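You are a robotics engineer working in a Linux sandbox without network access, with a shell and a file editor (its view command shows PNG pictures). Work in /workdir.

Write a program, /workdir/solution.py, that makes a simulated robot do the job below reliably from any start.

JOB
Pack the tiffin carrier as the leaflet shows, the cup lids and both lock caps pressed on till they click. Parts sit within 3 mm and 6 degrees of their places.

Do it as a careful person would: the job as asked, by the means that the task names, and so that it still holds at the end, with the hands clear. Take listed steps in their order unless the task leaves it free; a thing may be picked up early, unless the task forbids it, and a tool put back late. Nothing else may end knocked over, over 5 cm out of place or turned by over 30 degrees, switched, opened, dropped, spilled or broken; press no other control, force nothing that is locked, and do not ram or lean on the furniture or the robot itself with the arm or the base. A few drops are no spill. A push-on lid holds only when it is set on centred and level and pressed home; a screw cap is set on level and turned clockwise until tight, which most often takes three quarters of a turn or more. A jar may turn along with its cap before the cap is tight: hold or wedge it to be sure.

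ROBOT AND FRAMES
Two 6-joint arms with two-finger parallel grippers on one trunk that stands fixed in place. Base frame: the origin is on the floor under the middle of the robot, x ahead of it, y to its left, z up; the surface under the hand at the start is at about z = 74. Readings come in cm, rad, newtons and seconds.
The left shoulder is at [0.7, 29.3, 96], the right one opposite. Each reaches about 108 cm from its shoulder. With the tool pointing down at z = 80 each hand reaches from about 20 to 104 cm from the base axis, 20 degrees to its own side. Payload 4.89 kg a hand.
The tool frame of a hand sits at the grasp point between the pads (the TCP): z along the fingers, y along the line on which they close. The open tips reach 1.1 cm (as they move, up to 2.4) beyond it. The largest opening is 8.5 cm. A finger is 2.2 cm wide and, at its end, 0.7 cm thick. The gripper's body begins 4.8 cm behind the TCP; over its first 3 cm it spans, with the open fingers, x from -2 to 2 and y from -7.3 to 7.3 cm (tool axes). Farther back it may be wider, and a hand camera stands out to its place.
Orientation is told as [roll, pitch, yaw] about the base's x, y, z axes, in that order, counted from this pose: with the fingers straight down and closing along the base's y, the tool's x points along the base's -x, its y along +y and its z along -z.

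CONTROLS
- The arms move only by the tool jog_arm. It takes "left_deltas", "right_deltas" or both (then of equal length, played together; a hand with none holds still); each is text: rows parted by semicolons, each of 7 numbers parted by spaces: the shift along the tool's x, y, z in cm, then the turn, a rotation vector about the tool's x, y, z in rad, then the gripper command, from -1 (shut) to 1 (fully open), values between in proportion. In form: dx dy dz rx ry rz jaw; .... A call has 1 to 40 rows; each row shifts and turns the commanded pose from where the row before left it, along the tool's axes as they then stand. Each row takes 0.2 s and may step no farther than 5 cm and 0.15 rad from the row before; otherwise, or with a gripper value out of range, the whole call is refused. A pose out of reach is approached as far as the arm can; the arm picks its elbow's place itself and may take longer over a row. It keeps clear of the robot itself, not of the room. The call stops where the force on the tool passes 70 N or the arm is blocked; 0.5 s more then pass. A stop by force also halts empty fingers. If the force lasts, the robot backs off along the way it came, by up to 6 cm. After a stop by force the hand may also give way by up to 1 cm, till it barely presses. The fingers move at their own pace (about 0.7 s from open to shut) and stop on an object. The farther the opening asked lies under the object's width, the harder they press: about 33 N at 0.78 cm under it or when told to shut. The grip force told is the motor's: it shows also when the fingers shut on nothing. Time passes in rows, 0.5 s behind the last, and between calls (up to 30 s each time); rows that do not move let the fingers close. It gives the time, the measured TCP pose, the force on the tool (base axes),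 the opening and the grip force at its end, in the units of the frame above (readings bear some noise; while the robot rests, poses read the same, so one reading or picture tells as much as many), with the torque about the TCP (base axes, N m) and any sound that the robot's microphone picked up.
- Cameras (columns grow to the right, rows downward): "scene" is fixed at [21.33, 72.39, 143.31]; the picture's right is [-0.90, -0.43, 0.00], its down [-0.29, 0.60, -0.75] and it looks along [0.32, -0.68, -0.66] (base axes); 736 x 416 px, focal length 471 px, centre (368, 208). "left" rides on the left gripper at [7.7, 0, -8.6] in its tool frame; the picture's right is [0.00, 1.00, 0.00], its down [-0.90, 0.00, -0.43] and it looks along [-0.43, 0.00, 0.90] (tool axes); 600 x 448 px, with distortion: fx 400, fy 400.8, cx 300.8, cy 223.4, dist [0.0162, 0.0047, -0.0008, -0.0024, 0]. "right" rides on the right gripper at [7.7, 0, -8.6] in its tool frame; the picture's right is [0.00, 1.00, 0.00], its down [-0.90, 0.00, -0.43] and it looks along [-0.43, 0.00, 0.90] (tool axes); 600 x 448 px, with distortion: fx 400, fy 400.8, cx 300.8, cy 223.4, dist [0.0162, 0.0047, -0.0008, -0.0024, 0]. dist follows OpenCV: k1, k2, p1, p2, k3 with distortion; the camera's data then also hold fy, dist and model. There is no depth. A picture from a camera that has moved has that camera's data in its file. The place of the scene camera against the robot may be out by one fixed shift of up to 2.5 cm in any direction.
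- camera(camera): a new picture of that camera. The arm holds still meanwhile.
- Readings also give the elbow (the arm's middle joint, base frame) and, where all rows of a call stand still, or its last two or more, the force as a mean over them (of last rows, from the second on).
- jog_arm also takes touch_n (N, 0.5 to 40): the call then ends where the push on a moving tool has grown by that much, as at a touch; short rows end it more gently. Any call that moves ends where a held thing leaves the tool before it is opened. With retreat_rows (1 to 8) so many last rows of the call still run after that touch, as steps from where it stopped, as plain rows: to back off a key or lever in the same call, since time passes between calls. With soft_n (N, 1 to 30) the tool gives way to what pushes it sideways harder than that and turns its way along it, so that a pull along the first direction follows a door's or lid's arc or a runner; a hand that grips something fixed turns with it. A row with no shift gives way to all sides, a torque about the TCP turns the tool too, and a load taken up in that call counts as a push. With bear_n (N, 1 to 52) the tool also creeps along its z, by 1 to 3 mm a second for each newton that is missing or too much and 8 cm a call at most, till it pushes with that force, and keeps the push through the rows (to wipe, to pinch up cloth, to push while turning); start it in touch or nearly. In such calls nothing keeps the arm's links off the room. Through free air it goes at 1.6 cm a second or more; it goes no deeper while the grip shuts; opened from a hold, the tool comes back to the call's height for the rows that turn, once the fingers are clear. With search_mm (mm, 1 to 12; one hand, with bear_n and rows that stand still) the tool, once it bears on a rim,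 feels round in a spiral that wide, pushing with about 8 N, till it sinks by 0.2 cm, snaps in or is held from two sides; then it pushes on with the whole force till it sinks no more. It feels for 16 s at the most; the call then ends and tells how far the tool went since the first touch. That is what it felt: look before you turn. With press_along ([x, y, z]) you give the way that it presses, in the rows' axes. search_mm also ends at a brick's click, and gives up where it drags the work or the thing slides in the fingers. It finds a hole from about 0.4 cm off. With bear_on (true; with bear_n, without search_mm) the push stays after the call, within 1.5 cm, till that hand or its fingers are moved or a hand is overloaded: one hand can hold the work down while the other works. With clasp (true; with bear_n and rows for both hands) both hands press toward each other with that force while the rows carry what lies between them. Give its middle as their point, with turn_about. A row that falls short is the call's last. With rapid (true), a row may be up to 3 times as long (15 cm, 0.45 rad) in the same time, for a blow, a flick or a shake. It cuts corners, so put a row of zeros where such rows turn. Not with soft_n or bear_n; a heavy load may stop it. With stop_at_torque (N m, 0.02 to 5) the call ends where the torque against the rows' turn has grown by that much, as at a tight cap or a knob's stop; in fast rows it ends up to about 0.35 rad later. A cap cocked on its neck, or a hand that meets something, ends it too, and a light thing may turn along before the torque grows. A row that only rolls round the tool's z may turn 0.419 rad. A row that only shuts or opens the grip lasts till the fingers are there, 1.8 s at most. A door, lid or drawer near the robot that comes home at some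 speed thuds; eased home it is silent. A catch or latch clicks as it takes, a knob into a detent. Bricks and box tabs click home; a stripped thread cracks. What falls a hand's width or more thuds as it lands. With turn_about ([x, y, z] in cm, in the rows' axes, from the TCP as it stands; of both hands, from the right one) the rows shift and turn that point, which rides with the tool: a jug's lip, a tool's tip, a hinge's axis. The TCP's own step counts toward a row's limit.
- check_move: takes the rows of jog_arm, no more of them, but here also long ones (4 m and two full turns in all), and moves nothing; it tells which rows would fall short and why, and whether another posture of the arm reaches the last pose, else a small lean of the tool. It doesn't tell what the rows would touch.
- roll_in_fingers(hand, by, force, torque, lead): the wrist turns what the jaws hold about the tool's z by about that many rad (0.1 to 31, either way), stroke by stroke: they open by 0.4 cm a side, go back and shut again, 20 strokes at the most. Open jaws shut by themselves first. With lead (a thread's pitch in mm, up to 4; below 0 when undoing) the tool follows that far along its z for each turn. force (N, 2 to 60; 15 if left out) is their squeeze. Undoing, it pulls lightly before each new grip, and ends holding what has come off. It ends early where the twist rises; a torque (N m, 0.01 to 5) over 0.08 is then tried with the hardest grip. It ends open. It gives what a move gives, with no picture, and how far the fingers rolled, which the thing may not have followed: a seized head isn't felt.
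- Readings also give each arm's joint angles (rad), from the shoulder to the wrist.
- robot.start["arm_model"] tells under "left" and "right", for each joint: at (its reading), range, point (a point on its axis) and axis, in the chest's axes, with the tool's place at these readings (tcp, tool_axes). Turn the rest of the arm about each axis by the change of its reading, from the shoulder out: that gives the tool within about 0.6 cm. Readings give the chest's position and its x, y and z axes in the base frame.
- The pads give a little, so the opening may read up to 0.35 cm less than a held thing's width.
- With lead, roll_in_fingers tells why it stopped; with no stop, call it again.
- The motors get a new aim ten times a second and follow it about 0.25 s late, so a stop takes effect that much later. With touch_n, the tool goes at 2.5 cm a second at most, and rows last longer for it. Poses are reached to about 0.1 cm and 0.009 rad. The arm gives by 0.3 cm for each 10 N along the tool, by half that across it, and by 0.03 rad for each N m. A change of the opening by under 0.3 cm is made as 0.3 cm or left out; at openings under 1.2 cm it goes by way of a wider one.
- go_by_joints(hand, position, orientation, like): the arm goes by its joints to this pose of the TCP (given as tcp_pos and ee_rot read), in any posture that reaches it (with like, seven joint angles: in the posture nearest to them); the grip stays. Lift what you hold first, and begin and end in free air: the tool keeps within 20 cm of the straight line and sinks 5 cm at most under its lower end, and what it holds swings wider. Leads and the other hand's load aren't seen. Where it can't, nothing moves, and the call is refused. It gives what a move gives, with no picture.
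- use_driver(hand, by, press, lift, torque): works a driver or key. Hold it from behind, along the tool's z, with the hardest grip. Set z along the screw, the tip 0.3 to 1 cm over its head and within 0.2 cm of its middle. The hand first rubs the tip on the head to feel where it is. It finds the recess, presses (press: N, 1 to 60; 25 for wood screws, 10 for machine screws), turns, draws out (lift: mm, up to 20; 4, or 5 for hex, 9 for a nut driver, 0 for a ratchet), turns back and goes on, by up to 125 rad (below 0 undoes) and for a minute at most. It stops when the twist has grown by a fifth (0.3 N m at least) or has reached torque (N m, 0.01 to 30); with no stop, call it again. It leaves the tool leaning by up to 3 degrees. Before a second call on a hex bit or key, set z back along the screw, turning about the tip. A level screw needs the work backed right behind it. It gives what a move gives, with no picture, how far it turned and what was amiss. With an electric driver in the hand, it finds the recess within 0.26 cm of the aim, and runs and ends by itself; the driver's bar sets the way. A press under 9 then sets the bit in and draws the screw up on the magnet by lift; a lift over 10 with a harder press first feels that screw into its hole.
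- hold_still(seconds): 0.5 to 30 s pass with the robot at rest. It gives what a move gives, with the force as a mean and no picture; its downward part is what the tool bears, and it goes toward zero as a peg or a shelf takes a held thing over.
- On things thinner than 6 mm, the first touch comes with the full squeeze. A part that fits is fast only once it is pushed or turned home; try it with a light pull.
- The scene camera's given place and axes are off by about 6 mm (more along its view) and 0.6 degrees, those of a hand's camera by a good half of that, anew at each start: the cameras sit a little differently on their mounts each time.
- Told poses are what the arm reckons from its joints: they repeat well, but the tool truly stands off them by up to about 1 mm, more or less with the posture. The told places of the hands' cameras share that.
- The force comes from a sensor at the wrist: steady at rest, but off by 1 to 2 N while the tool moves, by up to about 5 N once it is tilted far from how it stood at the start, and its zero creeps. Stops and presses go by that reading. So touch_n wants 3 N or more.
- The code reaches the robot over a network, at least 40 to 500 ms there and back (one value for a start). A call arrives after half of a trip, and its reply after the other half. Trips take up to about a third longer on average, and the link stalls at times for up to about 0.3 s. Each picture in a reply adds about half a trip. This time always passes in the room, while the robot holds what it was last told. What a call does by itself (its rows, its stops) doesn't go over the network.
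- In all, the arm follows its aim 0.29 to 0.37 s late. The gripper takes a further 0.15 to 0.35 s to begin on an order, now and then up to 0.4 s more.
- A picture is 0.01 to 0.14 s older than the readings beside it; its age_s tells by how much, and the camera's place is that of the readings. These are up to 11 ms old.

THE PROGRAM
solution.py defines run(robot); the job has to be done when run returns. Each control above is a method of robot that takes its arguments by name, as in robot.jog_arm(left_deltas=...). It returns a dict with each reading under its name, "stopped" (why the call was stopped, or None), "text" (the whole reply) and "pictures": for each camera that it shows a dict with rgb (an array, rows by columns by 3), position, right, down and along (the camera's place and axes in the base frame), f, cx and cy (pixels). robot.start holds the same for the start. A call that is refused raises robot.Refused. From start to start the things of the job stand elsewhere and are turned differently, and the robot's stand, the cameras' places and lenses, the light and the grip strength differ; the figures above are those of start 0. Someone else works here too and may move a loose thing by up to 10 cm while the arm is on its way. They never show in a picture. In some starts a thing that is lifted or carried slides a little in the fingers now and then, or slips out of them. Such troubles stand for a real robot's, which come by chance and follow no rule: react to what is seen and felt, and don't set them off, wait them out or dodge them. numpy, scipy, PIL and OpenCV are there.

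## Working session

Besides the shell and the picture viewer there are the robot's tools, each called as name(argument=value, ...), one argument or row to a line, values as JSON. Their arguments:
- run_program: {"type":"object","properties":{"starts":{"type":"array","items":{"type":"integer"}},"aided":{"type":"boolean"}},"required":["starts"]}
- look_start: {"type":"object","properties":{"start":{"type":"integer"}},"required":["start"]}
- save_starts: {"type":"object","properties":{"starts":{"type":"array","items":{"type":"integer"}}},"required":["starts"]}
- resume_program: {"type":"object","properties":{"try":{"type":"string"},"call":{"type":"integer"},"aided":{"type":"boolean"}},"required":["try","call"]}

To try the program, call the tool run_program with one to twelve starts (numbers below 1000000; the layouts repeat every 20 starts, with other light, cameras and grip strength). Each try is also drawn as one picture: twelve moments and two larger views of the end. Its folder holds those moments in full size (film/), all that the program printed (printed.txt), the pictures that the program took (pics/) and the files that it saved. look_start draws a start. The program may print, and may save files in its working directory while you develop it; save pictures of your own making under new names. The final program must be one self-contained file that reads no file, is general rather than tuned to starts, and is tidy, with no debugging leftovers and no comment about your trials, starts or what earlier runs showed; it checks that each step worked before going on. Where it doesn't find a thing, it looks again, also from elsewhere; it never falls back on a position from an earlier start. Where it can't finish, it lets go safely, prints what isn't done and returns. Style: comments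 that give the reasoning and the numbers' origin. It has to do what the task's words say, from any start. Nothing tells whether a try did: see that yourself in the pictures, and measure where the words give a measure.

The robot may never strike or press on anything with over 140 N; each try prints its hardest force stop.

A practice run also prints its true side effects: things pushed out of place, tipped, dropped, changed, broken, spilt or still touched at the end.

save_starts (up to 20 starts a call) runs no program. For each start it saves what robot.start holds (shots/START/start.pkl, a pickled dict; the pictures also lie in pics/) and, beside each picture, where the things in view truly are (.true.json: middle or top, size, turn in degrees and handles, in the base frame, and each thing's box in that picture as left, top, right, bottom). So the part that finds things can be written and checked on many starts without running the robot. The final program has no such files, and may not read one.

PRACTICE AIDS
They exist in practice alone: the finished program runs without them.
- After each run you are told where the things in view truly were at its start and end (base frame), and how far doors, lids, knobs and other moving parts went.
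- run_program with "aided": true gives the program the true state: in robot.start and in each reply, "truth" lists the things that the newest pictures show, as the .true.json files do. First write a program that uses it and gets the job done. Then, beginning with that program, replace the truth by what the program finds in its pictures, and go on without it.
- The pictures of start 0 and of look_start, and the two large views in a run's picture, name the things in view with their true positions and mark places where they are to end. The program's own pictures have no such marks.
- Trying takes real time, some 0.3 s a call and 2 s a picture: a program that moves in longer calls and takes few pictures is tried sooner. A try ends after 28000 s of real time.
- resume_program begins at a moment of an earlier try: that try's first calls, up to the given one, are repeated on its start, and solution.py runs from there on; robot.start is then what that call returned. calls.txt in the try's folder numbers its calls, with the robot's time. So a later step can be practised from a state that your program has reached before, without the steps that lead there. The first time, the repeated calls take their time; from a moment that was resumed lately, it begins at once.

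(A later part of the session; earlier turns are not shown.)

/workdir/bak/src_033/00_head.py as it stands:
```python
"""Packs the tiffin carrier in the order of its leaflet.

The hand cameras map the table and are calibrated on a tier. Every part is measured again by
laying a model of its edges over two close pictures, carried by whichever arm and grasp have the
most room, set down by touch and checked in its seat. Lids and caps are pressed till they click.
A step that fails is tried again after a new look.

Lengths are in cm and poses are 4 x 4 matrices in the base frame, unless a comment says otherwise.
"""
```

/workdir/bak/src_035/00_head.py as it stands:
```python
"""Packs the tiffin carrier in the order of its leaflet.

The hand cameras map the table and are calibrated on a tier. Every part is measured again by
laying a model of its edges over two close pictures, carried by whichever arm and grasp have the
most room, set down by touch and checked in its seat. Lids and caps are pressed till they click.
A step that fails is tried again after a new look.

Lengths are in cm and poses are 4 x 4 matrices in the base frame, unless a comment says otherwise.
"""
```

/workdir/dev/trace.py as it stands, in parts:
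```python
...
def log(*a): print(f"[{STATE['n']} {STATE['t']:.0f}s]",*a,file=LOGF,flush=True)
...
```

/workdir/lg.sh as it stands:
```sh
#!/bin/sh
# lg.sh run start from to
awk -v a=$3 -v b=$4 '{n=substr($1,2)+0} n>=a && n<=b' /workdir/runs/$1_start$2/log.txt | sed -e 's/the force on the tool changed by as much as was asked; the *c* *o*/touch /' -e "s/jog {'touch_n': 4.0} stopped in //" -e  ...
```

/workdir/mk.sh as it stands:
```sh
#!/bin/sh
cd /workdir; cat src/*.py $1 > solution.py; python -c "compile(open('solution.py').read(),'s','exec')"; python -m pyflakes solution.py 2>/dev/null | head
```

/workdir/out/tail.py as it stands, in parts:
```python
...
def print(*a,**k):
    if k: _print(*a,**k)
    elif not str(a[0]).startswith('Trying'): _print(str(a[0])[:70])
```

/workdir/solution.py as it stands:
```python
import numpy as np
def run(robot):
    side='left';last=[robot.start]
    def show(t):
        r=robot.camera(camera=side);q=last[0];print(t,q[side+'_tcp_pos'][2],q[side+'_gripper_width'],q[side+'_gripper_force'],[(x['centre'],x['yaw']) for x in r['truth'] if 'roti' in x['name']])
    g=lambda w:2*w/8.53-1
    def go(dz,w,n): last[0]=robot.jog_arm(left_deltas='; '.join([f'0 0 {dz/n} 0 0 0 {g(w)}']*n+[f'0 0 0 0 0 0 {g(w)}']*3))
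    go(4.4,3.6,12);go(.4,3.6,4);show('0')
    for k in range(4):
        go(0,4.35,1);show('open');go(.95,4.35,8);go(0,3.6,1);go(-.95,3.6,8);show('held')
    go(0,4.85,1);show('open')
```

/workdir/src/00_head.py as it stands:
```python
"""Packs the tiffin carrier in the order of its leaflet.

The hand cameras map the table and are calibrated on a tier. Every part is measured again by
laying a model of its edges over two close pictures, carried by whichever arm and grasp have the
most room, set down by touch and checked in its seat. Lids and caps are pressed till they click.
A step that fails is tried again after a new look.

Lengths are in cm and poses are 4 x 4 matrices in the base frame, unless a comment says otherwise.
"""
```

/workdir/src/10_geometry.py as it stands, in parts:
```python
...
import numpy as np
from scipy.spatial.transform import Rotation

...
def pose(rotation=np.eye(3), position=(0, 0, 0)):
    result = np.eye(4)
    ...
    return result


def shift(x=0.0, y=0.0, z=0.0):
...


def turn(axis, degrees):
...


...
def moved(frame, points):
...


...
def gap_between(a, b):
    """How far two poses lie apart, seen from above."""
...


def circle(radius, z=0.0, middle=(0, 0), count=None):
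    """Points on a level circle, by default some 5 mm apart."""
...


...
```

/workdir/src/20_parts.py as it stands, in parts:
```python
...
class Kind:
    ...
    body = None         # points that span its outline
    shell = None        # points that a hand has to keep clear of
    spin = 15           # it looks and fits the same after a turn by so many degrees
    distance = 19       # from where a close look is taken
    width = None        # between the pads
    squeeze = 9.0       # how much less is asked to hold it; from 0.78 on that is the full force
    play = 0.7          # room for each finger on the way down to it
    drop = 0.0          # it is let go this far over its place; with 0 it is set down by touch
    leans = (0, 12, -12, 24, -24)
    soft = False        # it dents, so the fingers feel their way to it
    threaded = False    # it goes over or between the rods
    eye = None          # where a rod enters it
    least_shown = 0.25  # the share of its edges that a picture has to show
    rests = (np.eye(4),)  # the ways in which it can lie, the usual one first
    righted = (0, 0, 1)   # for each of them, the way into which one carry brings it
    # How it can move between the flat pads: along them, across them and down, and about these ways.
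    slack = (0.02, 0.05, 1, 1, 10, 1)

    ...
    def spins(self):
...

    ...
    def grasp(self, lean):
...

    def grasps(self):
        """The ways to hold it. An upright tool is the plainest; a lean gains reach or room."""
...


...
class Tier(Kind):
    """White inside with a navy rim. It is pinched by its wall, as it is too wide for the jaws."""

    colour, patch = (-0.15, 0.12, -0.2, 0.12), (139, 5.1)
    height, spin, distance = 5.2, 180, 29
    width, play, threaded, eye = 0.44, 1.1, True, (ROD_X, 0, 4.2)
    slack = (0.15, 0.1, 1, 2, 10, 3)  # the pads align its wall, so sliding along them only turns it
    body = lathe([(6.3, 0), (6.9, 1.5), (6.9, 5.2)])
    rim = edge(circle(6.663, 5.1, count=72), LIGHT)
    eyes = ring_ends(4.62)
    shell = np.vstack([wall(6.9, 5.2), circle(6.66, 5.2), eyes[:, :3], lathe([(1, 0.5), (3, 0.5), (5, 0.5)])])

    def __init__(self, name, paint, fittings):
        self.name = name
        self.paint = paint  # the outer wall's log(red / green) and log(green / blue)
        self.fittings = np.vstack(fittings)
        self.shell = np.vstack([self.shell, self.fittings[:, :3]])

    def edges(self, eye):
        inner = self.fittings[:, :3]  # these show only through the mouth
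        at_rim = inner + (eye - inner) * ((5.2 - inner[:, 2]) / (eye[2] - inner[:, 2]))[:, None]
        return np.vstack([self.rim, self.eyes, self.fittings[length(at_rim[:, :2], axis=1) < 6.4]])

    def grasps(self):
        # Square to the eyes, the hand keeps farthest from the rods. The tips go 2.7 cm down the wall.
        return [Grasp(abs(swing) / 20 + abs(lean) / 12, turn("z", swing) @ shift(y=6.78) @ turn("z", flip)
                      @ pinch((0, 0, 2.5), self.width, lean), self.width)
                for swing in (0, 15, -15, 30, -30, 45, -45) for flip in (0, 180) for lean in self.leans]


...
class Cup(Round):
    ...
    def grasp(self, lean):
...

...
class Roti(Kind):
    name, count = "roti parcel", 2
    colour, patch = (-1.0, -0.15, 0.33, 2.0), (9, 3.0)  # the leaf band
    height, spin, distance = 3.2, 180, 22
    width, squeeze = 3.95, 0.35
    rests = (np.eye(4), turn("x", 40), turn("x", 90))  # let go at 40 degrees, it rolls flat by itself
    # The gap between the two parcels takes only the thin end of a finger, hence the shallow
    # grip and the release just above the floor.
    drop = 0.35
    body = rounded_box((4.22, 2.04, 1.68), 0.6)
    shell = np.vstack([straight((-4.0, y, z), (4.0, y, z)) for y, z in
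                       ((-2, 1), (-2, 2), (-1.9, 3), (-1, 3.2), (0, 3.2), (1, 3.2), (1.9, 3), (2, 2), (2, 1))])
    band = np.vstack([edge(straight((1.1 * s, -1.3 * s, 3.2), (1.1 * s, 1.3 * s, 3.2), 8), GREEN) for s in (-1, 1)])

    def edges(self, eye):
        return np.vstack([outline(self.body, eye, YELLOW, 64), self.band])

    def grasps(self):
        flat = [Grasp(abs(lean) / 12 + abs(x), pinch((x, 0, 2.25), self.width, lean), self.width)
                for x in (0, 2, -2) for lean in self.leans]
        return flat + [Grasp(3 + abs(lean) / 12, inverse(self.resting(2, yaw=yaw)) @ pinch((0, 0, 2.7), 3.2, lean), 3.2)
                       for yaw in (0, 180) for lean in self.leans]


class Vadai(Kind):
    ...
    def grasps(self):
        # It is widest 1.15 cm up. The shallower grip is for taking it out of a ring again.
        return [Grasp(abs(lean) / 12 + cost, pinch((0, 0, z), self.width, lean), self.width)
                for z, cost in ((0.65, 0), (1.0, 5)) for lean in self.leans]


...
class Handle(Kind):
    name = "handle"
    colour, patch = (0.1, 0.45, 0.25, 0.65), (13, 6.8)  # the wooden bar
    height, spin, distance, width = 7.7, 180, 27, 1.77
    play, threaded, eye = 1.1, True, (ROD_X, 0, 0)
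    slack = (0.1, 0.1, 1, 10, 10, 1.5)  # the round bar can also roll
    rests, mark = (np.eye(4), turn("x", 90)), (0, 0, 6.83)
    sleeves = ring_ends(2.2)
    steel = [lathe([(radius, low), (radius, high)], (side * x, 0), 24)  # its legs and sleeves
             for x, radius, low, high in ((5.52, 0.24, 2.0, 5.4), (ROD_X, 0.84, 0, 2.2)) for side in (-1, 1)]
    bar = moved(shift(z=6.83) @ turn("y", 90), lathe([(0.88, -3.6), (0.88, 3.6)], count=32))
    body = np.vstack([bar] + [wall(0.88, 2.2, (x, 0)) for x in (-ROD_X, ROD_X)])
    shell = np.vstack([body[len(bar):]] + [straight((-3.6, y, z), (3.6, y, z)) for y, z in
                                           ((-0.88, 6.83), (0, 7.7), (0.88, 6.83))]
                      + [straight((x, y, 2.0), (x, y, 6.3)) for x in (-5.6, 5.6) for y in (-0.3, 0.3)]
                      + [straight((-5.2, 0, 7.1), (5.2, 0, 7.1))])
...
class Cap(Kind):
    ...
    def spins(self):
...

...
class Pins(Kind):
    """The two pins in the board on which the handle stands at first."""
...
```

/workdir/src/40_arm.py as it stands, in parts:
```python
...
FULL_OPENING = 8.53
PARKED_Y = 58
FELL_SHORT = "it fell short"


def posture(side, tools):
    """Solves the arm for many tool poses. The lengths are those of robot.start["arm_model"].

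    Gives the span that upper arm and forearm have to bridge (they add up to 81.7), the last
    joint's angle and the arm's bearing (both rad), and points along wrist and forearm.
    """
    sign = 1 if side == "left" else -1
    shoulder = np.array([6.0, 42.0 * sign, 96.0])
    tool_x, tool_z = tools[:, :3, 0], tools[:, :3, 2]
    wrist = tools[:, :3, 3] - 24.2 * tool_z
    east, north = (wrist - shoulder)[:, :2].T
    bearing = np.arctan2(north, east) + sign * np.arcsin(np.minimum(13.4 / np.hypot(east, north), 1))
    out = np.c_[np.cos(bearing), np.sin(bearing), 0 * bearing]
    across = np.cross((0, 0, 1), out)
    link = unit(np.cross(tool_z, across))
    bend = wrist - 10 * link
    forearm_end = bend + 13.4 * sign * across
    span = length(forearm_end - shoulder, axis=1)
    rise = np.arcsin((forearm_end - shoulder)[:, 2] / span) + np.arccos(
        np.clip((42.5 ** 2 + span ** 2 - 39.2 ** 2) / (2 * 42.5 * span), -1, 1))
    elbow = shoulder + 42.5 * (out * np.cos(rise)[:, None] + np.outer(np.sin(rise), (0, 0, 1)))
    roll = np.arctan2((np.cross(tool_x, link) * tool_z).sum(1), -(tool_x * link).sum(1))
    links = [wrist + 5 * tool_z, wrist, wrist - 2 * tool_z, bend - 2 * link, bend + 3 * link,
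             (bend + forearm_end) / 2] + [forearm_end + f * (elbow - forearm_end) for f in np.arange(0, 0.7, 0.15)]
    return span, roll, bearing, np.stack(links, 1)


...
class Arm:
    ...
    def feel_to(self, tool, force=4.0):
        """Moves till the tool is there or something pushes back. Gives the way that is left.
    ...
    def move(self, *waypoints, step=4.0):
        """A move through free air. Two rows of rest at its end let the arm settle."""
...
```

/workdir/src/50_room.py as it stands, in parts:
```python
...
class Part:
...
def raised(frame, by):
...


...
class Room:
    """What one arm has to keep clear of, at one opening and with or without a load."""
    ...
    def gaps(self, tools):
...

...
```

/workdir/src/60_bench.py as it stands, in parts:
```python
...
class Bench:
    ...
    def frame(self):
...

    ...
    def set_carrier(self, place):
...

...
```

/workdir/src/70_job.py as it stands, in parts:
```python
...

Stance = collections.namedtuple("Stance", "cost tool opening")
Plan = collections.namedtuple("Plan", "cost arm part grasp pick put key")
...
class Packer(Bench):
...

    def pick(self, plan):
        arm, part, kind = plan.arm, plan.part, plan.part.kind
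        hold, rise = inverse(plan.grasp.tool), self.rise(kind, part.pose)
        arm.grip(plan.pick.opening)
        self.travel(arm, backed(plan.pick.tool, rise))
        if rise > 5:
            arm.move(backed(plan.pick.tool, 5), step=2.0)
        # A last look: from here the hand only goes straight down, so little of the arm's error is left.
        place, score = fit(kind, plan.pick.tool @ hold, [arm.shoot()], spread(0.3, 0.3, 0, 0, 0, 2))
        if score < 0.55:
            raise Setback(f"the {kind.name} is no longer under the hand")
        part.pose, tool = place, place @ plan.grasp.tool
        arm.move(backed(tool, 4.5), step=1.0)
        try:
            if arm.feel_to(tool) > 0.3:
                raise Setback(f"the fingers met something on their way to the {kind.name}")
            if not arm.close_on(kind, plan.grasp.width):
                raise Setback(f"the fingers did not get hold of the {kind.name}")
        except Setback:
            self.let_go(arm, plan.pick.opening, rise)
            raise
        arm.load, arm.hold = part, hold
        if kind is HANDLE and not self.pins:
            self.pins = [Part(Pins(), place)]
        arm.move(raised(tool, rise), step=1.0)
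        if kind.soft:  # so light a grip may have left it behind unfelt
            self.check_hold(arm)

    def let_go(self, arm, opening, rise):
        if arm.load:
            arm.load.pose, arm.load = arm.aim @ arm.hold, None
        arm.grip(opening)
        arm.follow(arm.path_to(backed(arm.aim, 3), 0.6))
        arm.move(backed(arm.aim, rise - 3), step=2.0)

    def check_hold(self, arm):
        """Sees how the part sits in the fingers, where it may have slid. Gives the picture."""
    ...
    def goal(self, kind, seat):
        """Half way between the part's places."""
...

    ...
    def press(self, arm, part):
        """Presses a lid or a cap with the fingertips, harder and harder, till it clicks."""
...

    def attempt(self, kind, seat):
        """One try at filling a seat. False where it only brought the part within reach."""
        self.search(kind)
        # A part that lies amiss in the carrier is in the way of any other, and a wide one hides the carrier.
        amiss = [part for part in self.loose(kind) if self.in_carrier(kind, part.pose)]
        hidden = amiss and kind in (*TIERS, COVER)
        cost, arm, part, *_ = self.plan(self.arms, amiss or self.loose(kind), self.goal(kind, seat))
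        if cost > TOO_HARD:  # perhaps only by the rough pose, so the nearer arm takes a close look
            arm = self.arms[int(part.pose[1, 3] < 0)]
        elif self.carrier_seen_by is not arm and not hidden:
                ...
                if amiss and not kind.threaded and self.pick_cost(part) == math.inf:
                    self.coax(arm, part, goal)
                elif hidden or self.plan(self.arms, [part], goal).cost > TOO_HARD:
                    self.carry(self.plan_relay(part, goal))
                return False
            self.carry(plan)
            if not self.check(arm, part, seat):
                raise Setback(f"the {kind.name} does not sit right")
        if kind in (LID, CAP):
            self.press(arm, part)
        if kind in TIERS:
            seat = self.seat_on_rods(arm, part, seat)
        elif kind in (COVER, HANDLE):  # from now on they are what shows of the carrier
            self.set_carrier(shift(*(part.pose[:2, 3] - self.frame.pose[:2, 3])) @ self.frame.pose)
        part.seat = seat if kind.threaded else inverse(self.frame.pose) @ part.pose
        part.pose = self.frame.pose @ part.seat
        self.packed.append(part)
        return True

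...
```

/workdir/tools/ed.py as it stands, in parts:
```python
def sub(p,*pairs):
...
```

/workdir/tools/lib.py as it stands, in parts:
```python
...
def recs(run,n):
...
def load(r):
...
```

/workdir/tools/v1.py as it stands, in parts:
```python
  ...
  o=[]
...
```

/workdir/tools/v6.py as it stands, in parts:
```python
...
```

```bash
cd /workdir; export OMP_NUM_THREADS=1 OPENBLAS_NUM_THREADS=1; cat tools/ed.py; cat > out/e.py <<'E'
exec(open('tools/ed.py').read())
sub(0,("from scipy.spatial.transform import Rotation","from scipy.spatial import KDTree\nfrom scipy.spatial.transform import Rotation")) if 'import Rotation' in open('src/00_head.py').read() else sub(10,("from scipy.spatial.transform import Rotation","from scipy.spatial import KDTree\nfrom scipy.spatial.transform import Rotation"))
sub(20,
("""    leans = (0, 12, -12, 24, -24)
""","""    leans = (0, 6, -6, 12, -12, 18, -18, 24, -24)
"""),
("""    width, play, threaded, eye = 0.44, 1.1, True, (ROD_X, 0, 4.2)
""","""    width, play, threaded, eye = 0.44, 1.1, True, (ROD_X, 0, 4.2)
    leans = (0, 12, -12, 24, -24)
"""),
("""    rests, mark = (np.eye(4), turn("x", 90)), (0, 0, 6.83)
""","""    rests, mark, leans = (np.eye(4), turn("x", 90)), (0, 0, 6.83), Tier.leans
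"""),
("""    # The gap between the two parcels takes only the thin end of a finger, hence the shallow
    # grip and the release just above the floor.
    drop = 0.35
""","""    # Between the two parcels a finger has 2 mm of room, and as it opens it would kick the first one
    # 3 mm aside. So the grip is shallow and is let go with the fingertips level with that one's top.
    drop = 0.95
"""))
sub(40,
("""PARKED_Y = 58
""","""PARKED_Y = 58
SHOULDERS = {"left": np.array([6.0, 42.0, 96.0]), "right": np.array([6.0, -42.0, 96.0])}  # about which the arms swing
"""),
("""    sign = 1 if side == "left" else -1
    shoulder = np.array([6.0, 42.0 * sign, 96.0])
""","""    shoulder, sign = SHOULDERS[side], 1 if side == "left" else -1
"""))
sub(70,
("""    def pick(self, plan):
        arm, part, kind = plan.arm, plan.part, plan.part.kind
        hold, rise = inverse(plan.grasp.tool), self.rise(kind, part.pose)
""","""    def take_hold(self, plan):
        \"\"\"Closes the fingers on the part. Gives how far they then have to rise.\"\"\"
        arm, part, kind = plan.arm, plan.part, plan.part.kind
        hold, rise = inverse(plan.grasp.tool), self.rise(kind, part.pose)
"""),
("""        arm.load, arm.hold = part, hold
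        if kind is HANDLE and not self.pins:
            self.pins = [Part(Pins(), place)]
        arm.move(raised(tool, rise), step=1.0)
        if kind.soft:  # so light a grip may have left it behind unfelt
            self.check_hold(arm)
""","""        arm.load, arm.hold = part, hold
        return rise

    def pick(self, plan):
        arm, part = plan.arm, plan.part
        rise = self.take_hold(plan)
        if part.kind is HANDLE and not self.pins:
            self.pins = [Part(Pins(), part.pose)]
        arm.move(raised(part.pose @ plan.grasp.tool, rise), step=1.0)
        if part.kind.soft:  # so light a grip may have left it behind unfelt
            self.check_hold(arm)
"""),
("""    def attempt(self, kind, seat):
""","""    def draw_near(self, arm, tier):
        \"\"\"Slides the carrier nearer by its first tier, if it stands too far off to be filled. Gives whether it did.\"\"\"
        def excess(step):
            return min(length((self.frame.pose[:3, 3] + step - at)[:2]) for at in SHOULDERS.values()) - FARTHEST

        if excess(0) < 0:
            return False
        plan = self.plan([arm], [tier], tier.pose)
        if plan.cost > TOO_HARD:
            return False
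        moving = np.vstack([self.frame.shell, tier.shell, circle(2, middle=plan.pick.tool[:2, 3])])
        others = KDTree(np.vstack([part.shell for part in self.parts if part not in (tier, self.frame)])[:, :2])
        free = [step for way in circle(0.5, count=24) for step in itertools.takewhile(
            lambda step: others.query((moving + step)[:, :2])[0].min() > 1, np.outer(range(1, 21), way))]
        step = min(free + [np.zeros(3)], key=lambda step: length(step) + 4 * max(0, excess(step) + 1.5))
        if length(step) < 1:
            return False
        rise = self.take_hold(plan)
        try:
            arm.feel_to(shift(*step) @ arm.aim, 12.0)  # it slides at 3 N
        finally:
            self.set_carrier(arm.aim @ arm.hold @ inverse(tier.pose) @ self.frame.pose)
            self.let_go(arm, plan.pick.opening, rise)
        return True

    def attempt(self, kind, seat):
"""),
("""        if kind in (LID, CAP):
            self.press(arm, part)
""","""        if kind is GREEN_TIER and self.draw_near(arm, part):
            return False
        if kind in (LID, CAP):
            self.press(arm, part)
"""),
("""Stance = collections""","""FARTHEST = 87  # with the frame farther than this from both shoulders, the planner can't reach every seat

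Stance = collections"""))
E
python3 out/e.py; python3 tools/v6.py | head -4; python3 tools/v1.py | grep puts
```

```text
def sub(p,*pairs):
    p='/workdir/src/'+[f for f in __import__('os').listdir('/workdir/src') if f.startswith(str(p))][0]
    s=open(p).read()
    for a,b in pairs:
        assert s.count(a)==1,(p,a,s.count(a))
        s=s.replace(a,b)
    open(p,'w').write(s)
def between(p,a,b,new):
    p='/workdir/src/'+[f for f in __import__('os').listdir('/workdir/src') if f.startswith(str(p))][0]
    s=open(p).read();i=s.index(a);j=s.index(b,i);open(p,'w').write(s[:i]+new+s[j:])
[75.66 -6.24 87.28] [array([75.5 , -6.07, 87.42]), array([75.52, -6.03, 87.42])] 1.399712354245767e-05
left pick [inf inf inf inf inf inf inf inf inf inf inf inf inf inf inf inf inf inf] put [ inf  inf 3.51 6.97 2.59  inf  inf  inf  inf 2.65 5.53 1.02 4.48 1.03 3.85 1.01 3.76 1.91]
right pick [inf inf inf inf inf inf inf inf inf inf inf inf inf inf inf inf inf inf] put [ inf 4.39 3.74 3.47 2.83  inf  inf  inf  inf 2.45 1.9  1.25 1.91 1.27 1.88 1.25 2.79 2.16]
inf
left puts [inf, np.float64(7.5), np.float64(6.1), inf, inf, inf, inf, inf, inf]
right puts [inf, inf, inf, inf, inf, inf, inf, inf, inf]
left puts [np.float64(2.3), np.float64(4.1), np.float64(3.2), inf, inf, inf, inf, inf, inf]
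right puts [inf, np.float64(5.9), np.float64(5.0), inf, inf, inf, inf, inf, inf]
```

```bash
cd /workdir; export OMP_NUM_THREADS=1 OPENBLAS_NUM_THREADS=1; cat > tools/v6.py <<'E'
exec(open('/workdir/tools/lib.py').read())
R=recs('035',232);r=[r for r in R if r['n']==430][0];s=load(r);b=s.bench
part=b.packed.pop();part.seat=None;seat=STEPS[6][1][2];goal=b.goal(VADAI,seat);arm=b.arms[1]
tier=[p for p in b.packed if p.kind is PINK_TIER][0]
class P0:
    def __init__(s,sh): s.shell=sh
sh=tier.shell;loc=moved(inverse(tier.pose),sh);rad=length(loc[:,:2],axis=1)
groups={'wall':sh[rad>6.5],'ring':sh[(rad<6.5)&(loc[:,2]>1)],'floor':sh[(rad<6.5)&(loc[:,2]<1)],'vadai':np.vstack([p.shell for p in b.packed if p.kind is VADAI]),'frame':b.frame.shell}
rooms={k:Room('right',b.board,[P0(v)],4.65) for k,v in groups.items()}
for g,l in zip(VADAI.grasps(),2*VADAI.leans):
    G=np.array([[r.gaps(np.array([part.pose@s@g.tool]))[0] for r in rooms.values()] for s in VADAI.spins()]);i=G.min(1).argmax();print(l,g.cost,dict(zip(rooms,G[i].round(2).tolist())))
E
python3 tools/v6.py | tail -9
```

```text
0 5.0 {'wall': -0.17, 'ring': 0.23, 'floor': 0.93, 'vadai': 1.2, 'frame': 0.0}
6 5.5 {'wall': -0.1, 'ring': 0.12, 'floor': 0.77, 'vadai': 1.17, 'frame': 0.7}
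-6 5.5 {'wall': -0.1, 'ring': 0.12, 'floor': 0.77, 'vadai': 1.17, 'frame': 0.7}
12 6.0 {'wall': 0.19, 'ring': 0.06, 'floor': 0.61, 'vadai': 1.12, 'frame': 1.2}
-12 6.0 {'wall': 0.19, 'ring': 0.06, 'floor': 0.61, 'vadai': 1.12, 'frame': 1.2}
18 6.5 {'wall': 0.14, 'ring': -0.01, 'floor': 0.5, 'vadai': 1.04, 'frame': 1.38}
-18 6.5 {'wall': 0.14, 'ring': -0.01, 'floor': 0.5, 'vadai': 1.04, 'frame': 1.55}
24 7.0 {'wall': 0.14, 'ring': -0.09, 'floor': 0.41, 'vadai': 0.88, 'frame': 1.35}
-24 7.0 {'wall': 0.14, 'ring': -0.09, 'floor': 0.41, 'vadai': 0.88, 'frame': 1.51}
```

```bash
cd /workdir; export OMP_NUM_THREADS=1 OPENBLAS_NUM_THREADS=1; cat > out/e.py <<'E'
exec(open('tools/ed.py').read())
sub(20,("((0.65, 0), (1.0, 5))","((0.65, 0), (1.15, 5))"))
E
python3 out/e.py; cat > tools/v6.py <<'E'
exec(open('/workdir/tools/lib.py').read())
for n in (232,238,235,223,237):
  R=recs('035',n);o=[]
  for i,r in enumerate(R[1:]):
    if len(r['packed'])>len(R[i]['packed']) and r['parts'][r['packed'][-1]][0]=='vadai':
      b=load(r).bench;part=b.packed.pop();part.seat=None
      seat=min(STEPS[6][1],key=lambda s:gap_between(b.frame.pose@s,part.pose));goal=b.goal(VADAI,seat);c=[]
      for d in circle(.25,count=4):
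        part.pose=shift(*d)@raised(goal,-.1);c.append(round(float(b.plan(b.arms,[part],goal).cost),1))
      o.append(c)
  print(n,*o)
E
python3 tools/v6.py
```

```text
232 [9.3, 9.8, 9.7, 9.8] [9.6, 9.6, 9.3, 9.1] [9.5, 9.2, 9.1, 9.2] [10.2, 9.9, 10.0, 10.0]
238 [9.8, 9.0, 9.7, 9.3] [9.3, 10.0, 9.6, 10.2] [9.3, 9.7, 10.2, 9.7] [9.7, 9.3, 9.7, 9.4]
235 [10.2, 9.7, 10.6, 9.3] [9.3, 10.6, 10.4, 10.6] [9.9, 9.6, 9.4, 10.1] [10.0, 10.2, 10.4, 9.9]
223 [9.3, 9.7, 8.9, 9.6] [10.1, 9.5, 10.4, 9.9] [10.2, 9.8, 10.4, 10.1] [9.3, 10.5, 10.2, 10.3]
237 [10.1, 9.2, 9.7, 9.3] [9.8, 10.0, 9.8, 10.3] [9.7, 10.1, 9.9, 10.1] [9.8, 9.9, 9.6, 9.4]
```

```bash
cd /workdir; cat > dev/offs.py <<'E'

# ---- injected: food is first put in off its place; the carrier counts as too far
def _rng(self):
    STATE['rng']=STATE.get('rng') or np.random.default_rng(int(abs(self.arms[0].mount[0,3])*1e7+abs(self.arms[1].correction[0,3])*1e7)%1000000);return STATE['rng']
_put_in=Packer.put_in
def put_in(self,plan):
    k=plan.part.kind;rng=_rng(self)
    if k in(ROTI,VADAI) and not self.carries[plan.part] and rng.random()<.5:
        a=rng.uniform(0,6.28);d=np.array([math.cos(a),math.sin(a),0])*(.27 if k is VADAI else .33);log('=== OFF',k.name,d)
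        plan=plan._replace(put=plan.put._replace(tool=shift(*d)@plan.put.tool))
    _put_in(self,plan)
Packer.put_in=put_in
_draw=Packer.draw_near
def draw_near(self,arm,tier):
    global FARTHEST
    if not STATE.get('far'):
        STATE['far']=1;FARTHEST=min(length((self.frame.pose[:3,3]-at)[:2]) for at in SHOULDERS.values())-_rng(self).choice([.5,2,5.5])
    was=self.frame.pose;r=_draw(self,arm,tier);log('=== DRAW',r,self.frame.pose[:3,3]-was[:3,3]);return r
Packer.draw_near=draw_near
STEPS=STEPS[:7]
E
cat dev/trace.py dev/offs.py > out/tail.py; ./mk.sh out/tail.py; python3 -c "import ast;ast.parse(open('/workdir/solution.py').read())"
```

```text
(no output)
```

run_program(
  starts=[256,242,243,244,249,251],
  aided=true,
)

```text
start 256: the program ran to its end; ended at 1696 s after 587 calls; force stops 0; side effects: none; picture: runs/040_start256/film.png
truly, at the start (base frame, cm): tiffin frame middle [84.5, 5.5, 84.4], turned -90.0 degrees; green tiffin tier middle [91.0, 50.5, 77.5], turned 56.0 degrees; cream tiffin tier middle [88.5, 24.0, 77.6], turned 0.0 degrees; pink tiffin tier middle [88.5, -13.0, 77.6], turned 0.0 degrees; dhal cup middle [75.3, 57.2, 75.5], turned 10.0 degrees; dhal cup middle [75.5, 36.5, 76.5], turned -90.0 degrees; roti parcel middle [66.8, 20.1, 76.6], turned 16.0 degrees; roti parcel middle [75.7, 24.0, 76.6], turned -90.0 degrees; vadai fritter middle [62.6, -4.6, 75.4], turned -99.0 degrees; vadai fritter middle [63.7, -24.6, 75.7], turned -88.0 degrees; vadai fritter middle [68.9, -12.5, 76.1], turned 25.0 degrees; vadai fritter middle [62.8, 9.6, 75.5], turned -10.0 degrees; tiffin cover middle [89.5, -30.3, 76.6], turned -90.0 degrees; tiffin handle middle [69.5, 5.5, 78.8], turned -90.0 degrees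; orange cup lid middle [65.3, 55.0, 74.8], turned 72.0 degrees; orange cup lid middle [63.7, 38.2, 75.6], turned 167.0 degrees
truly, at the end (base frame, cm): tiffin frame middle [82.7, 6.0, 84.4], turned -91.0 degrees; green tiffin tier middle [82.7, 6.0, 78.9], turned 89.0 degrees; cream tiffin tier middle [82.7, 6.1, 83.6], turned -91.0 degrees; pink tiffin tier middle [82.7, 6.1, 88.3], turned -91.0 degrees; vadai fritter middle [80.3, 3.5, 87.3], turned 117.0 degrees; vadai fritter middle [80.3, 8.8, 87.3], turned -132.0 degrees; vadai fritter middle [85.4, 3.4, 87.3], turned 6.0 degrees; vadai fritter middle [85.4, 8.6, 87.3], turned 34.0 degrees; tiffin cover middle [89.5, -30.3, 76.6], turned -90.0 degrees; tiffin handle middle [69.5, 5.5, 78.8], turned -90.0 degrees; brass lock cap middle [77.7, -30.7, 75.8], turned 107.0 degrees
Trying again: the roti parcel does not sit right.
Trying again: the vadai is not seen in the fingers.
The tiffin carrier is packed.

start 242: the program ran to its end; ended at 825 s after 153 calls; force stops 0; side effects: none; picture: runs/040_start242/film.png
truly, at the start (base frame, cm): tiffin frame middle [82.5, -7.8, 84.4], turned 173.0 degrees; green tiffin tier middle [90.2, 35.2, 77.5], turned -89.0 degrees; cream tiffin tier middle [88.5, 9.0, 77.6], turned 0.0 degrees; pink tiffin tier middle [88.5, -28.0, 77.6], turned 0.0 degrees; dhal cup middle [76.6, 33.3, 76.5], turned 26.0 degrees; dhal cup middle [77.2, 21.0, 76.5], turned 116.0 degrees; roti parcel middle [66.7, 6.0, 76.6], turned 57.0 degrees; roti parcel middle [75.7, 9.0, 76.6], turned -90.0 degrees; vadai fritter middle [68.0, -25.5, 76.1], turned -90.0 degrees; vadai fritter middle [73.9, -25.8, 76.1], turned 89.0 degrees; vadai fritter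 middle [96.7, -48.2, 76.1], turned -55.0 degrees; vadai fritter middle [67.9, -49.5, 76.1], turned 77.0 degrees; tiffin cover middle [84.7, -44.4, 76.6], turned 90.0 degrees; tiffin handle middle [69.5, -9.5, 78.8], turned -90.0 degrees; orange cup lid middle [64.3, 39.3, 74.8], turned 166.0 degrees; orange cup lid middle [68.0, 24.0, 75.8], turned 170.0 degrees
truly, at the end (base frame, cm): tiffin frame middle [80.4, -10.4, 84.4], turned 173.0 degrees; green tiffin tier middle [80.3, -10.5, 78.9], turned 173.0 degrees; cream tiffin tier middle [88.5, 9.0, 77.6], turned 0.0 degrees; pink tiffin tier middle [88.5, -28.0, 77.6], turned 0.0 degrees; dhal cup middle [76.6, 33.3, 76.5], turned 26.0 degrees; dhal cup middle [77.2, 21.0, 76.5], turned 116.0 degrees; roti parcel middle [66.7, 6.0, 76.6], turned 57.0 degrees; roti parcel middle [75.7, 9.0, 76.6], turned -90.0 degrees; vadai fritter middle [68.0, -25.5, 76.1], turned -90.0 degrees; vadai fritter middle [73.9, -25.8, 76.1], turned 89.0 degrees; vadai fritter middle [96.7, -48.2, 76.1], turned -55.0 degrees; vadai fritter middle [67.9, -49.5, 76.1], turned 77.0 degrees; tiffin cover middle [84.7, -44.4, 76.6], turned 90.0 degrees; tiffin handle middle [69.5, -9.5, 78.8], turned -90.0 degrees; orange cup lid middle [64.3, 39.3, 74.8], turned 166.0 degrees; orange cup lid middle [68.0, 24.0, 75.8], turned 170.0 degrees
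Trying again: no hand can bring the green tier to its place.
Trying again: no hand can bring the green tier to its place.
Trying again: no hand can bring the green tier to its place.
Trying again: no hand can bring the green tier to its place.
Trying again: no hand can bring the green tier to its place.
Trying again: no hand can bring the green tier to its place.
Trying again: no hand can bring the green tier to its place.
Trying again: no hand can bring the green tier to its place.
Trying again: no hand can bring the green tier to its place.
Trying again: no hand can bring the green tier to its place.
Trying again: no hand can bring the green tier to its place.
Trying again: no hand can bring the green tier to its place.
Trying again: no hand can bring the green tier to its place.
Trying again: no hand can bring the green tier to its place.
Trying again: no hand can bring the green tier to its place.
Giving up: the green tier could not be packed. Not packed: green tier, dhal cup, dhal cup, cup lid, cup lid, cream tier, roti parcel, roti parcel, pink tier, vadai, vadai, vadai, vadai.

start 243: the program ran to its end; ended at 1304 s after 489 calls; force stops 0; side effects: none; picture: runs/040_start243/film.png
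truly, at the start (base frame, cm): tiffin frame middle [82.7, -12.4, 84.4], turned -10.0 degrees; green tiffin tier middle [83.5, 26.0, 77.6], turned 0.0 degrees; cream tiffin tier middle [83.5, 9.0, 77.6], turned 0.0 degrees; pink tiffin tier middle [84.8, -29.7, 77.6], turned 178.0 degrees; dhal cup middle [79.9, 40.8, 75.5], turned -54.0 degrees; dhal cup middle [70.5, 21.5, 76.5], turned -90.0 degrees; roti parcel middle [60.0, 10.8, 76.6], turned -54.0 degrees; roti parcel middle [69.8, 7.4, 76.6], turned 79.0 degrees; vadai fritter middle [62.1, -43.9, 76.1], turned -31.0 degrees; vadai fritter middle [61.5, -51.5, 76.1], turned 105.0 degrees; vadai fritter middle [70.2, -25.5, 76.1], turned -90.0 degrees; vadai fritter middle [73.4, -41.5, 76.1], turned -154.0 degrees; tiffin cover middle [84.5, -45.3, 76.6], turned -90.0 degrees; tiffin handle middle [64.5, -9.5, 78.8], turned -90.0 degrees; orange cup lid middle [63.3, 30.0, 75.8], turned -90.0 degrees; orange cup lid middle [63.3, 21.0, 75.8], turned -90.0 degrees
truly, at the end (base frame, cm): tiffin frame middle [79.6, -13.3, 84.4], turned -14.0 degrees; green tiffin tier middle [79.5, -13.3, 78.9], turned -14.0 degrees; cream tiffin tier middle [79.7, -13.3, 83.6], turned -14.0 degrees; pink tiffin tier middle [79.6, -13.4, 88.3], turned 166.0 degrees; dhal cup middle [78.8, -16.6, 78.3], turned -38.0 degrees; roti parcel middle [79.0, -15.8, 83.1], turned -14.0 degrees; roti parcel middle [80.3, -10.9, 83.1], turned -13.0 degrees; vadai fritter middle [77.5, -10.1, 87.3], turned -72.0 degrees; vadai fritter middle [76.2, -15.2, 87.3], turned 159.0 degrees; vadai fritter middle [81.4, -16.3, 87.3], turned -155.0 degrees; vadai fritter middle [82.7, -11.5, 87.3], turned -107.0 degrees; tiffin cover middle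 [84.5, -45.3, 76.6], turned -90.0 degrees; tiffin handle middle [64.5, -9.5, 78.8], turned -90.0 degrees; orange cup lid middle [78.8, -16.6, 79.6], turned -59.0 degrees; orange cup lid middle [80.3, -10.1, 79.6], turned -58.0 degrees; brass lock cap middle [74.9, -52.3, 75.8], turned 113.0 degrees
The tiffin carrier is packed.

start 244: the program ran to its end; ended at 1532 s after 568 calls; force stops 0; side effects: none; picture: runs/040_start244/film.png
truly, at the start (base frame, cm): tiffin frame middle [77.5, -6.1, 84.4], turned -10.0 degrees; green tiffin tier middle [86.5, 33.4, 77.6], turned 140.0 degrees; cream tiffin tier middle [83.5, 14.0, 77.6], turned 0.0 degrees; pink tiffin tier middle [83.5, -23.0, 77.6], turned 0.0 degrees; dhal cup middle [70.5, 35.0, 76.5], turned -90.0 degrees; dhal cup middle [69.9, 47.1, 75.5], turned 106.0 degrees; roti parcel middle [64.0, 17.1, 76.6], turned 83.0 degrees; roti parcel middle [70.7, 14.0, 76.6], turned -90.0 degrees; vadai fritter middle [58.5, -2.0, 75.7], turned -136.0 degrees; vadai fritter middle [57.4, -40.2, 75.1], turned 92.0 degrees; vadai fritter middle [60.5, -20.7, 76.1], turned -113.0 degrees; vadai fritter middle [58.4, -30.2, 75.7], turned -71.0 degrees; tiffin cover middle [84.5, -40.3, 76.6], turned -90.0 degrees; tiffin handle middle [64.5, -4.5, 78.8], turned -90.0 degrees; orange cup lid middle [58.5, 34.4, 75.5], turned 177.0 degrees; orange cup lid middle [68.5, 27.9, 75.8], turned 176.0 degrees
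truly, at the end (base frame, cm): tiffin frame middle [75.7, -8.3, 84.4], turned -9.0 degrees; green tiffin tier middle [75.8, -8.4, 78.9], turned 171.0 degrees; cream tiffin tier middle [75.7, -8.5, 83.6], turned -9.0 degrees; pink tiffin tier middle [75.7, -8.4, 88.3], turned -9.0 degrees; roti parcel middle [75.3, -11.2, 83.1], turned -9.0 degrees; roti parcel middle [76.1, -6.1, 83.1], turned 170.0 degrees; vadai fritter middle [72.8, -10.6, 87.3], turned -119.0 degrees; vadai fritter middle [77.8, -11.5, 87.3], turned 36.0 degrees; vadai fritter middle [73.4, -5.3, 87.3], turned -175.0 degrees; vadai fritter middle [78.5, -6.3, 87.3], turned -30.0 degrees; tiffin cover middle [84.5, -40.3, 76.6], turned -90.0 degrees; tiffin handle middle [64.5, -4.5, 78.8], turned -90.0 degrees; brass lock cap middle [74.9, -36.8, 75.8], turned 153.0 degrees; brass lock cap middle [72.1, -45.8, 75.8], turned -54.0 degrees
Trying again: the roti parcel slipped out of the fingers.
Trying again: the roti parcel does not sit right.
Trying again: the vadai does not sit right.
The tiffin carrier is packed.

start 249: the program ran to its end; ended at 1695 s after 677 calls; force stops 0; side effects: none; picture: runs/040_start249/film.png
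truly, at the start (base frame, cm): tiffin frame middle [75.8, 13.4, 84.4], turned 0.0 degrees; green tiffin tier middle [83.4, 51.1, 77.6], turned 116.0 degrees; cream tiffin tier middle [78.5, 29.0, 77.6], turned 0.0 degrees; pink tiffin tier middle [78.5, -8.0, 77.6], turned 0.0 degrees; dhal cup middle [65.5, 50.0, 76.5], turned -90.0 degrees; dhal cup middle [65.5, 41.5, 76.5], turned -90.0 degrees; roti parcel middle [53.4, 27.4, 76.4], turned 78.0 degrees; roti parcel middle [65.7, 29.0, 76.6], turned -90.0 degrees; vadai fritter middle [53.7, 7.9, 75.7], turned -17.0 degrees; vadai fritter middle [52.5, -29.5, 75.3], turned -133.0 degrees; vadai fritter middle [60.9, -27.6, 76.1], turned -108.0 degrees; vadai fritter middle [55.2, -11.6, 76.1], turned 166.0 degrees; tiffin cover middle [79.5, -25.3, 76.6], turned -90.0 degrees; tiffin handle middle [59.5, 10.5, 78.8], turned -90.0 degrees; orange cup lid middle [56.3, 53.8, 75.6], turned 9.0 degrees; orange cup lid middle [54.8, 43.5, 75.8], turned 155.0 degrees
truly, at the end (base frame, cm): tiffin frame middle [72.9, 14.4, 84.4], turned -2.0 degrees; green tiffin tier middle [72.9, 14.5, 78.9], turned 178.0 degrees; cream tiffin tier middle [73.0, 14.5, 83.6], turned -2.0 degrees; pink tiffin tier middle [73.0, 14.5, 88.3], turned -2.0 degrees; vadai fritter middle [75.6, 16.8, 87.3], turned -167.0 degrees; vadai fritter middle [70.4, 17.2, 87.3], turned 5.0 degrees; vadai fritter middle [75.5, 11.8, 87.3], turned -120.0 degrees; vadai fritter middle [70.1, 11.9, 87.3], turned -119.0 degrees; tiffin cover middle [79.5, -25.3, 76.6], turned -90.0 degrees; tiffin handle middle [59.5, 10.5, 78.8], turned -90.0 degrees; brass lock cap middle [65.9, 3.3, 75.8], turned 55.0 degrees; brass lock cap middle [67.6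, -26.4, 75.8], turned 179.0 degrees
Trying again: the roti parcel does not sit right.
Trying again: the vadai does not sit right.
Trying again: the vadai does not sit right.
Trying again: the vadai does not sit right.
Trying again: the vadai does not sit right.
The tiffin carrier is packed.

start 251: the program ran to its end; ended at 1254 s after 502 calls; force stops 0; side effects: none; picture: runs/040_start251/film.png
truly, at the start (base frame, cm): tiffin frame middle [69.7, -4.3, 84.4], turned -90.0 degrees; green tiffin tier middle [76.5, 35.3, 77.6], turned -104.0 degrees; cream tiffin tier middle [73.6, 14.2, 77.6], turned 0.0 degrees; pink tiffin tier middle [73.8, -22.8, 77.6], turned 0.0 degrees; dhal cup middle [61.2, 36.2, 76.5], turned 17.0 degrees; dhal cup middle [60.5, 26.7, 76.5], turned -90.0 degrees; roti parcel middle [50.6, 9.9, 76.6], turned -21.0 degrees; roti parcel middle [51.1, 20.1, 76.6], turned -45.0 degrees; vadai fritter middle [50.5, -23.1, 76.1], turned -77.0 degrees; vadai fritter middle [62.5, -37.1, 76.1], turned -115.0 degrees; vadai fritter middle [51.8, -37.5, 76.1], turned 135.0 degrees; vadai fritter middle [81.1, -11.7, 76.1], turned -156.0 degrees; tiffin cover middle [75.0, -40.0, 76.6], turned -90.0 degrees; tiffin handle middle [54.7, -4.4, 78.8], turned -90.0 degrees; orange cup lid middle [53.3, 38.2, 75.8], turned -80.0 degrees; orange cup lid middle [48.5, -1.9, 75.5], turned 87.0 degrees
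truly, at the end (base frame, cm): tiffin frame middle [68.3, -5.1, 84.4], turned -90.0 degrees; green tiffin tier middle [68.2, -5.2, 78.9], turned 90.0 degrees; cream tiffin tier middle [68.3, -5.1, 83.6], turned -90.0 degrees; pink tiffin tier middle [68.2, -5.1, 88.3], turned 90.0 degrees; vadai fritter middle [70.7, -7.8, 87.3], turned -147.0 degrees; vadai fritter middle [65.5, -7.8, 87.3], turned -61.0 degrees; vadai fritter middle [70.9, -2.4, 87.3], turned -167.0 degrees; vadai fritter middle [65.4, -2.6, 87.3], turned 141.0 degrees; tiffin cover middle [75.0, -40.0, 76.6], turned -90.0 degrees; tiffin handle middle [54.7, -4.4, 78.8], turned -90.0 degrees; brass lock cap middle [48.2, -14.0, 74.8], turned -135.0 degrees
Trying again: the vadai does not sit right.
Trying again: the vadai does not sit right.
The tiffin carrier is packed.
```

```bash
cd /workdir; export OMP_NUM_THREADS=1 OPENBLAS_NUM_THREADS=1; ./lg.sh 040 242 50 102 170 | head -40; grep -h "DRAW True" runs/040_*/log.txt; python3 tools/fe.py 040 2>&1 | head -3; for n in 256 243 244 249 251; do echo == $n; grep -E "OFF|sits (False|True)|^\[[0-9]+ [0-9]+s\]   ! (attempt)" runs/040_start$n/log.txt | sed -n '/OFF/,$p' | sed -e 's/^\[[0-9]* [0-9]*s\] *//' -e 's/  */ /g' -e 's/! attempt the //' | grep -v "does not sit" | paste -sd'|' | cut -c1-700; done
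```

```text
[52 153s] ATTEMPT green tier [0. 0. 1.3]
[52 153s] find_carrier
[57 190s] carrier sc 0.91 n 172 d [0.1 -0.06 -0.22] -0.2 err[0.11 0.07 -0.01] tilt 0/0 dyaw 0.2
[61 199s] measure green tier [90.26 35.26 77.44] sc 0.92 tilt 9 err[0.06 0.06 -0.06] tilt 9/9 dyaw -0.7
[61 199s] carry left cost 1.7 g1.0 pick 0.6/2.64 put 0.1/2.64 lean 3,12 to [82.61 -7.73 76.24]
[68 225s] picked w 0.44 gf 32.1
[70 234s] hold [0.11 0.11 -0.12][0.2 0. 1.2] sc 0.81 was err[0.14 -0.14 -0.1] tilt 0/0 dyaw 1.0 now err[0.02 -0.01 -0.] tilt 0/0 dyaw -0.2
[70 234s] carrier sc 0.95 n 27 d [-0.02 0.02 -0.] -0.0 err[0.09 0.09 -0.01] tilt 0/0 dyaw 0.2
[80 271s] measure green tier [82.69 -7.7 78.85] sc 0.92 tilt 0 err[0.09 0. -0.05] tilt 0/0 dyaw -0.2
[80 271s] sits True [0.1 0.03 0.01]
[91 306s] === DRAW True [-2.44 -3.17 0.]
[91 306s] ATTEMPT green tier [0. 0. 1.3]
[96 326s] measure green tier [80.36 -10.37 79.] sc 0.94 tilt 0 err[0.06 0.13 0.1] tilt 0/0 dyaw 0.4
[96 326s] sits False [0.14 0.53 0.15]
[96 326s] plan_relay
[96 326s] ! plan_relay no hand can bring the green tier to its place
[96 326s] ! attempt no hand can bring the green tier to its place
[96 326s] ATTEMPT green tier [0. 0. 1.3]
[100 363s] measure green tier [80.38 -10.4 78.96] sc 0.92 tilt 0 err[0.08 0.1 0.06] tilt 0/0 dyaw 0.4
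[100 363s] sits False [0.16 0.51 0.11]
[100 363s] plan_relay
[100 363s] ! plan_relay no hand can bring the green tier to its place
[100 363s] ! attempt no hand can bring the green tier to its place
[100 363s] ATTEMPT green tier [0. 0. 1.3]
[91 306s] === DRAW True [-2.44 -3.17  0.  ]
[91 279s] === DRAW True [-3.23 -1.34 -0.  ]
[89 261s] === DRAW True [-2.13 -2.78  0.  ]
[90 258s] === DRAW True [-3.23  1.34  0.  ]
[91 260s] === DRAW True [-1.59 -1.22 -0.  ]
[90 293s] === DRAW True [-1.85  0.77 -0.  ]
dhal 10 frame mean 0.13 [0.11 0.11 0.12 0.19 0.22 0.23] host mean 0.08 [0.05 0.1  0.11 0.11 0.14 0.16] []
roti 10 frame mean 0.17 [0.1  0.13 0.23 0.24 0.27 0.46] host mean 0.13 [0.09 0.13 0.15 0.24 0.26 0.33] ['040/244']
vadai 20 frame mean 0.17 [0.22 0.23 0.24 0.25 0.26 0.31] host mean 0.16 [0.22 0.24 0.24 0.26 0.26 0.28] ['040/251']
== 256
=== OFF roti parcel [-0.08 0.32 0. ]|sits False [0.44 0.12 0.07]|sits False [0.47 0.02 0. ]|sits True [ 0.11 -0.06 0.03]|=== OFF roti parcel [-0.27 -0.19 0. ]|sits True [-0.07 0.19 -0.04]|sits True [ 0.11 0.11 -0.07]|sits True [ 0.08 -0.02 -0.06]|=== OFF vadai [ 0.11 -0.25 0. ]|sits True [-0. -0.21 -0.12]|vadai is not seen in the fingers|sits True [ 0.05 -0.11 -0.11]|=== OFF vadai [ 0.27 -0.04 0. ]|sits True [ 0.08 -0.12 -0.16]
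== 243
=== OFF vadai [0.05 0.27 0. ]|sits True [ 0.08 -0.17 -0.07]|sits True [ 0.18 -0.1 -0.1 ]|=== OFF vadai [-0.13 0.24 0. ]|sits True [ 0.2 -0.05 -0.1 ]
== 244
=== OFF roti parcel [-0.01 0.33 0. ]|sits False [ 0.05 -0.33 0.04]|sits False [ 0.05 -0.34 0.06]|sits True [-0.01 -0.02 0.02]|=== OFF roti parcel [-0.17 -0.28 0. ]|sits True [ 0.04 0.13 -0.03]|sits True [ 0.04 -0.04 -0.04]|sits False [ 0.2 0.11 -0.08]|sits True [ 0.07 0.08 -0.02]|=== OFF vadai [-0.11 -0.25 0. ]|sits True [ 0.05 0.2 -0.11]|=== OFF vadai [-0.16 0.22 0. ]|sits True [ 0.09 -0.08 0.01]|=== OFF vadai [0.23 0.15 0. ]|sits True [-0.14 0.03 -0.1 ]
== 249
=== OFF roti parcel [-0.13 0.31 0. ]|sits False [-0.1 0.27 -0.01]|sits False [-0.1 0.27 -0.02]|sits True [ 0.06 0.01 -0.01]|sits True [-0.03 0.05 -0.04]|sits True [-0. 0.06 -0.06]|=== OFF vadai [0.27 0.05 0. ]|sits False [ 0.24 -0. -0.09]|sits False [ 0.24 -0.01 -0.08]|sits True [-0.1 -0.02 -0.07]|=== OFF vadai [ 0.26 -0.07 0. ]|sits False [ 0.23 0.13 -0.08]|sits False [ 0.24 0.14 -0.11]|sits True [ 0.03 0.11 -0.02]|=== OFF vadai [ 0.16 -0.22 0. ]|sits False [ 0.19 -0.13 -0.11]|sits False [ 0.16 -0.12 -0.05]|sits True [-0. 0.1 -0.03]|=== OFF vadai [0.08 0.26 0. ]|sits False [ 0.02 0.32 -0.13]|sits False [ 0.01 0.32 -0.11]|sits True [-0.07 -0.1 -0.1 ]
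== 251
=== OFF vadai [-0.13 -0.24 0. ]|sits False [-0.17 0.2 -0.11]|sits True [-0.12 0.15 -0.04]|sits True [-0.09 0.15 -0.11]|sits True [-0.06 -0.09 -0.05]|=== OFF vadai [-0.13 -0.23 0. ]|sits False [-0.21 0.23 -0.11]|sits True [-0.16 0.16 -0.09]
```

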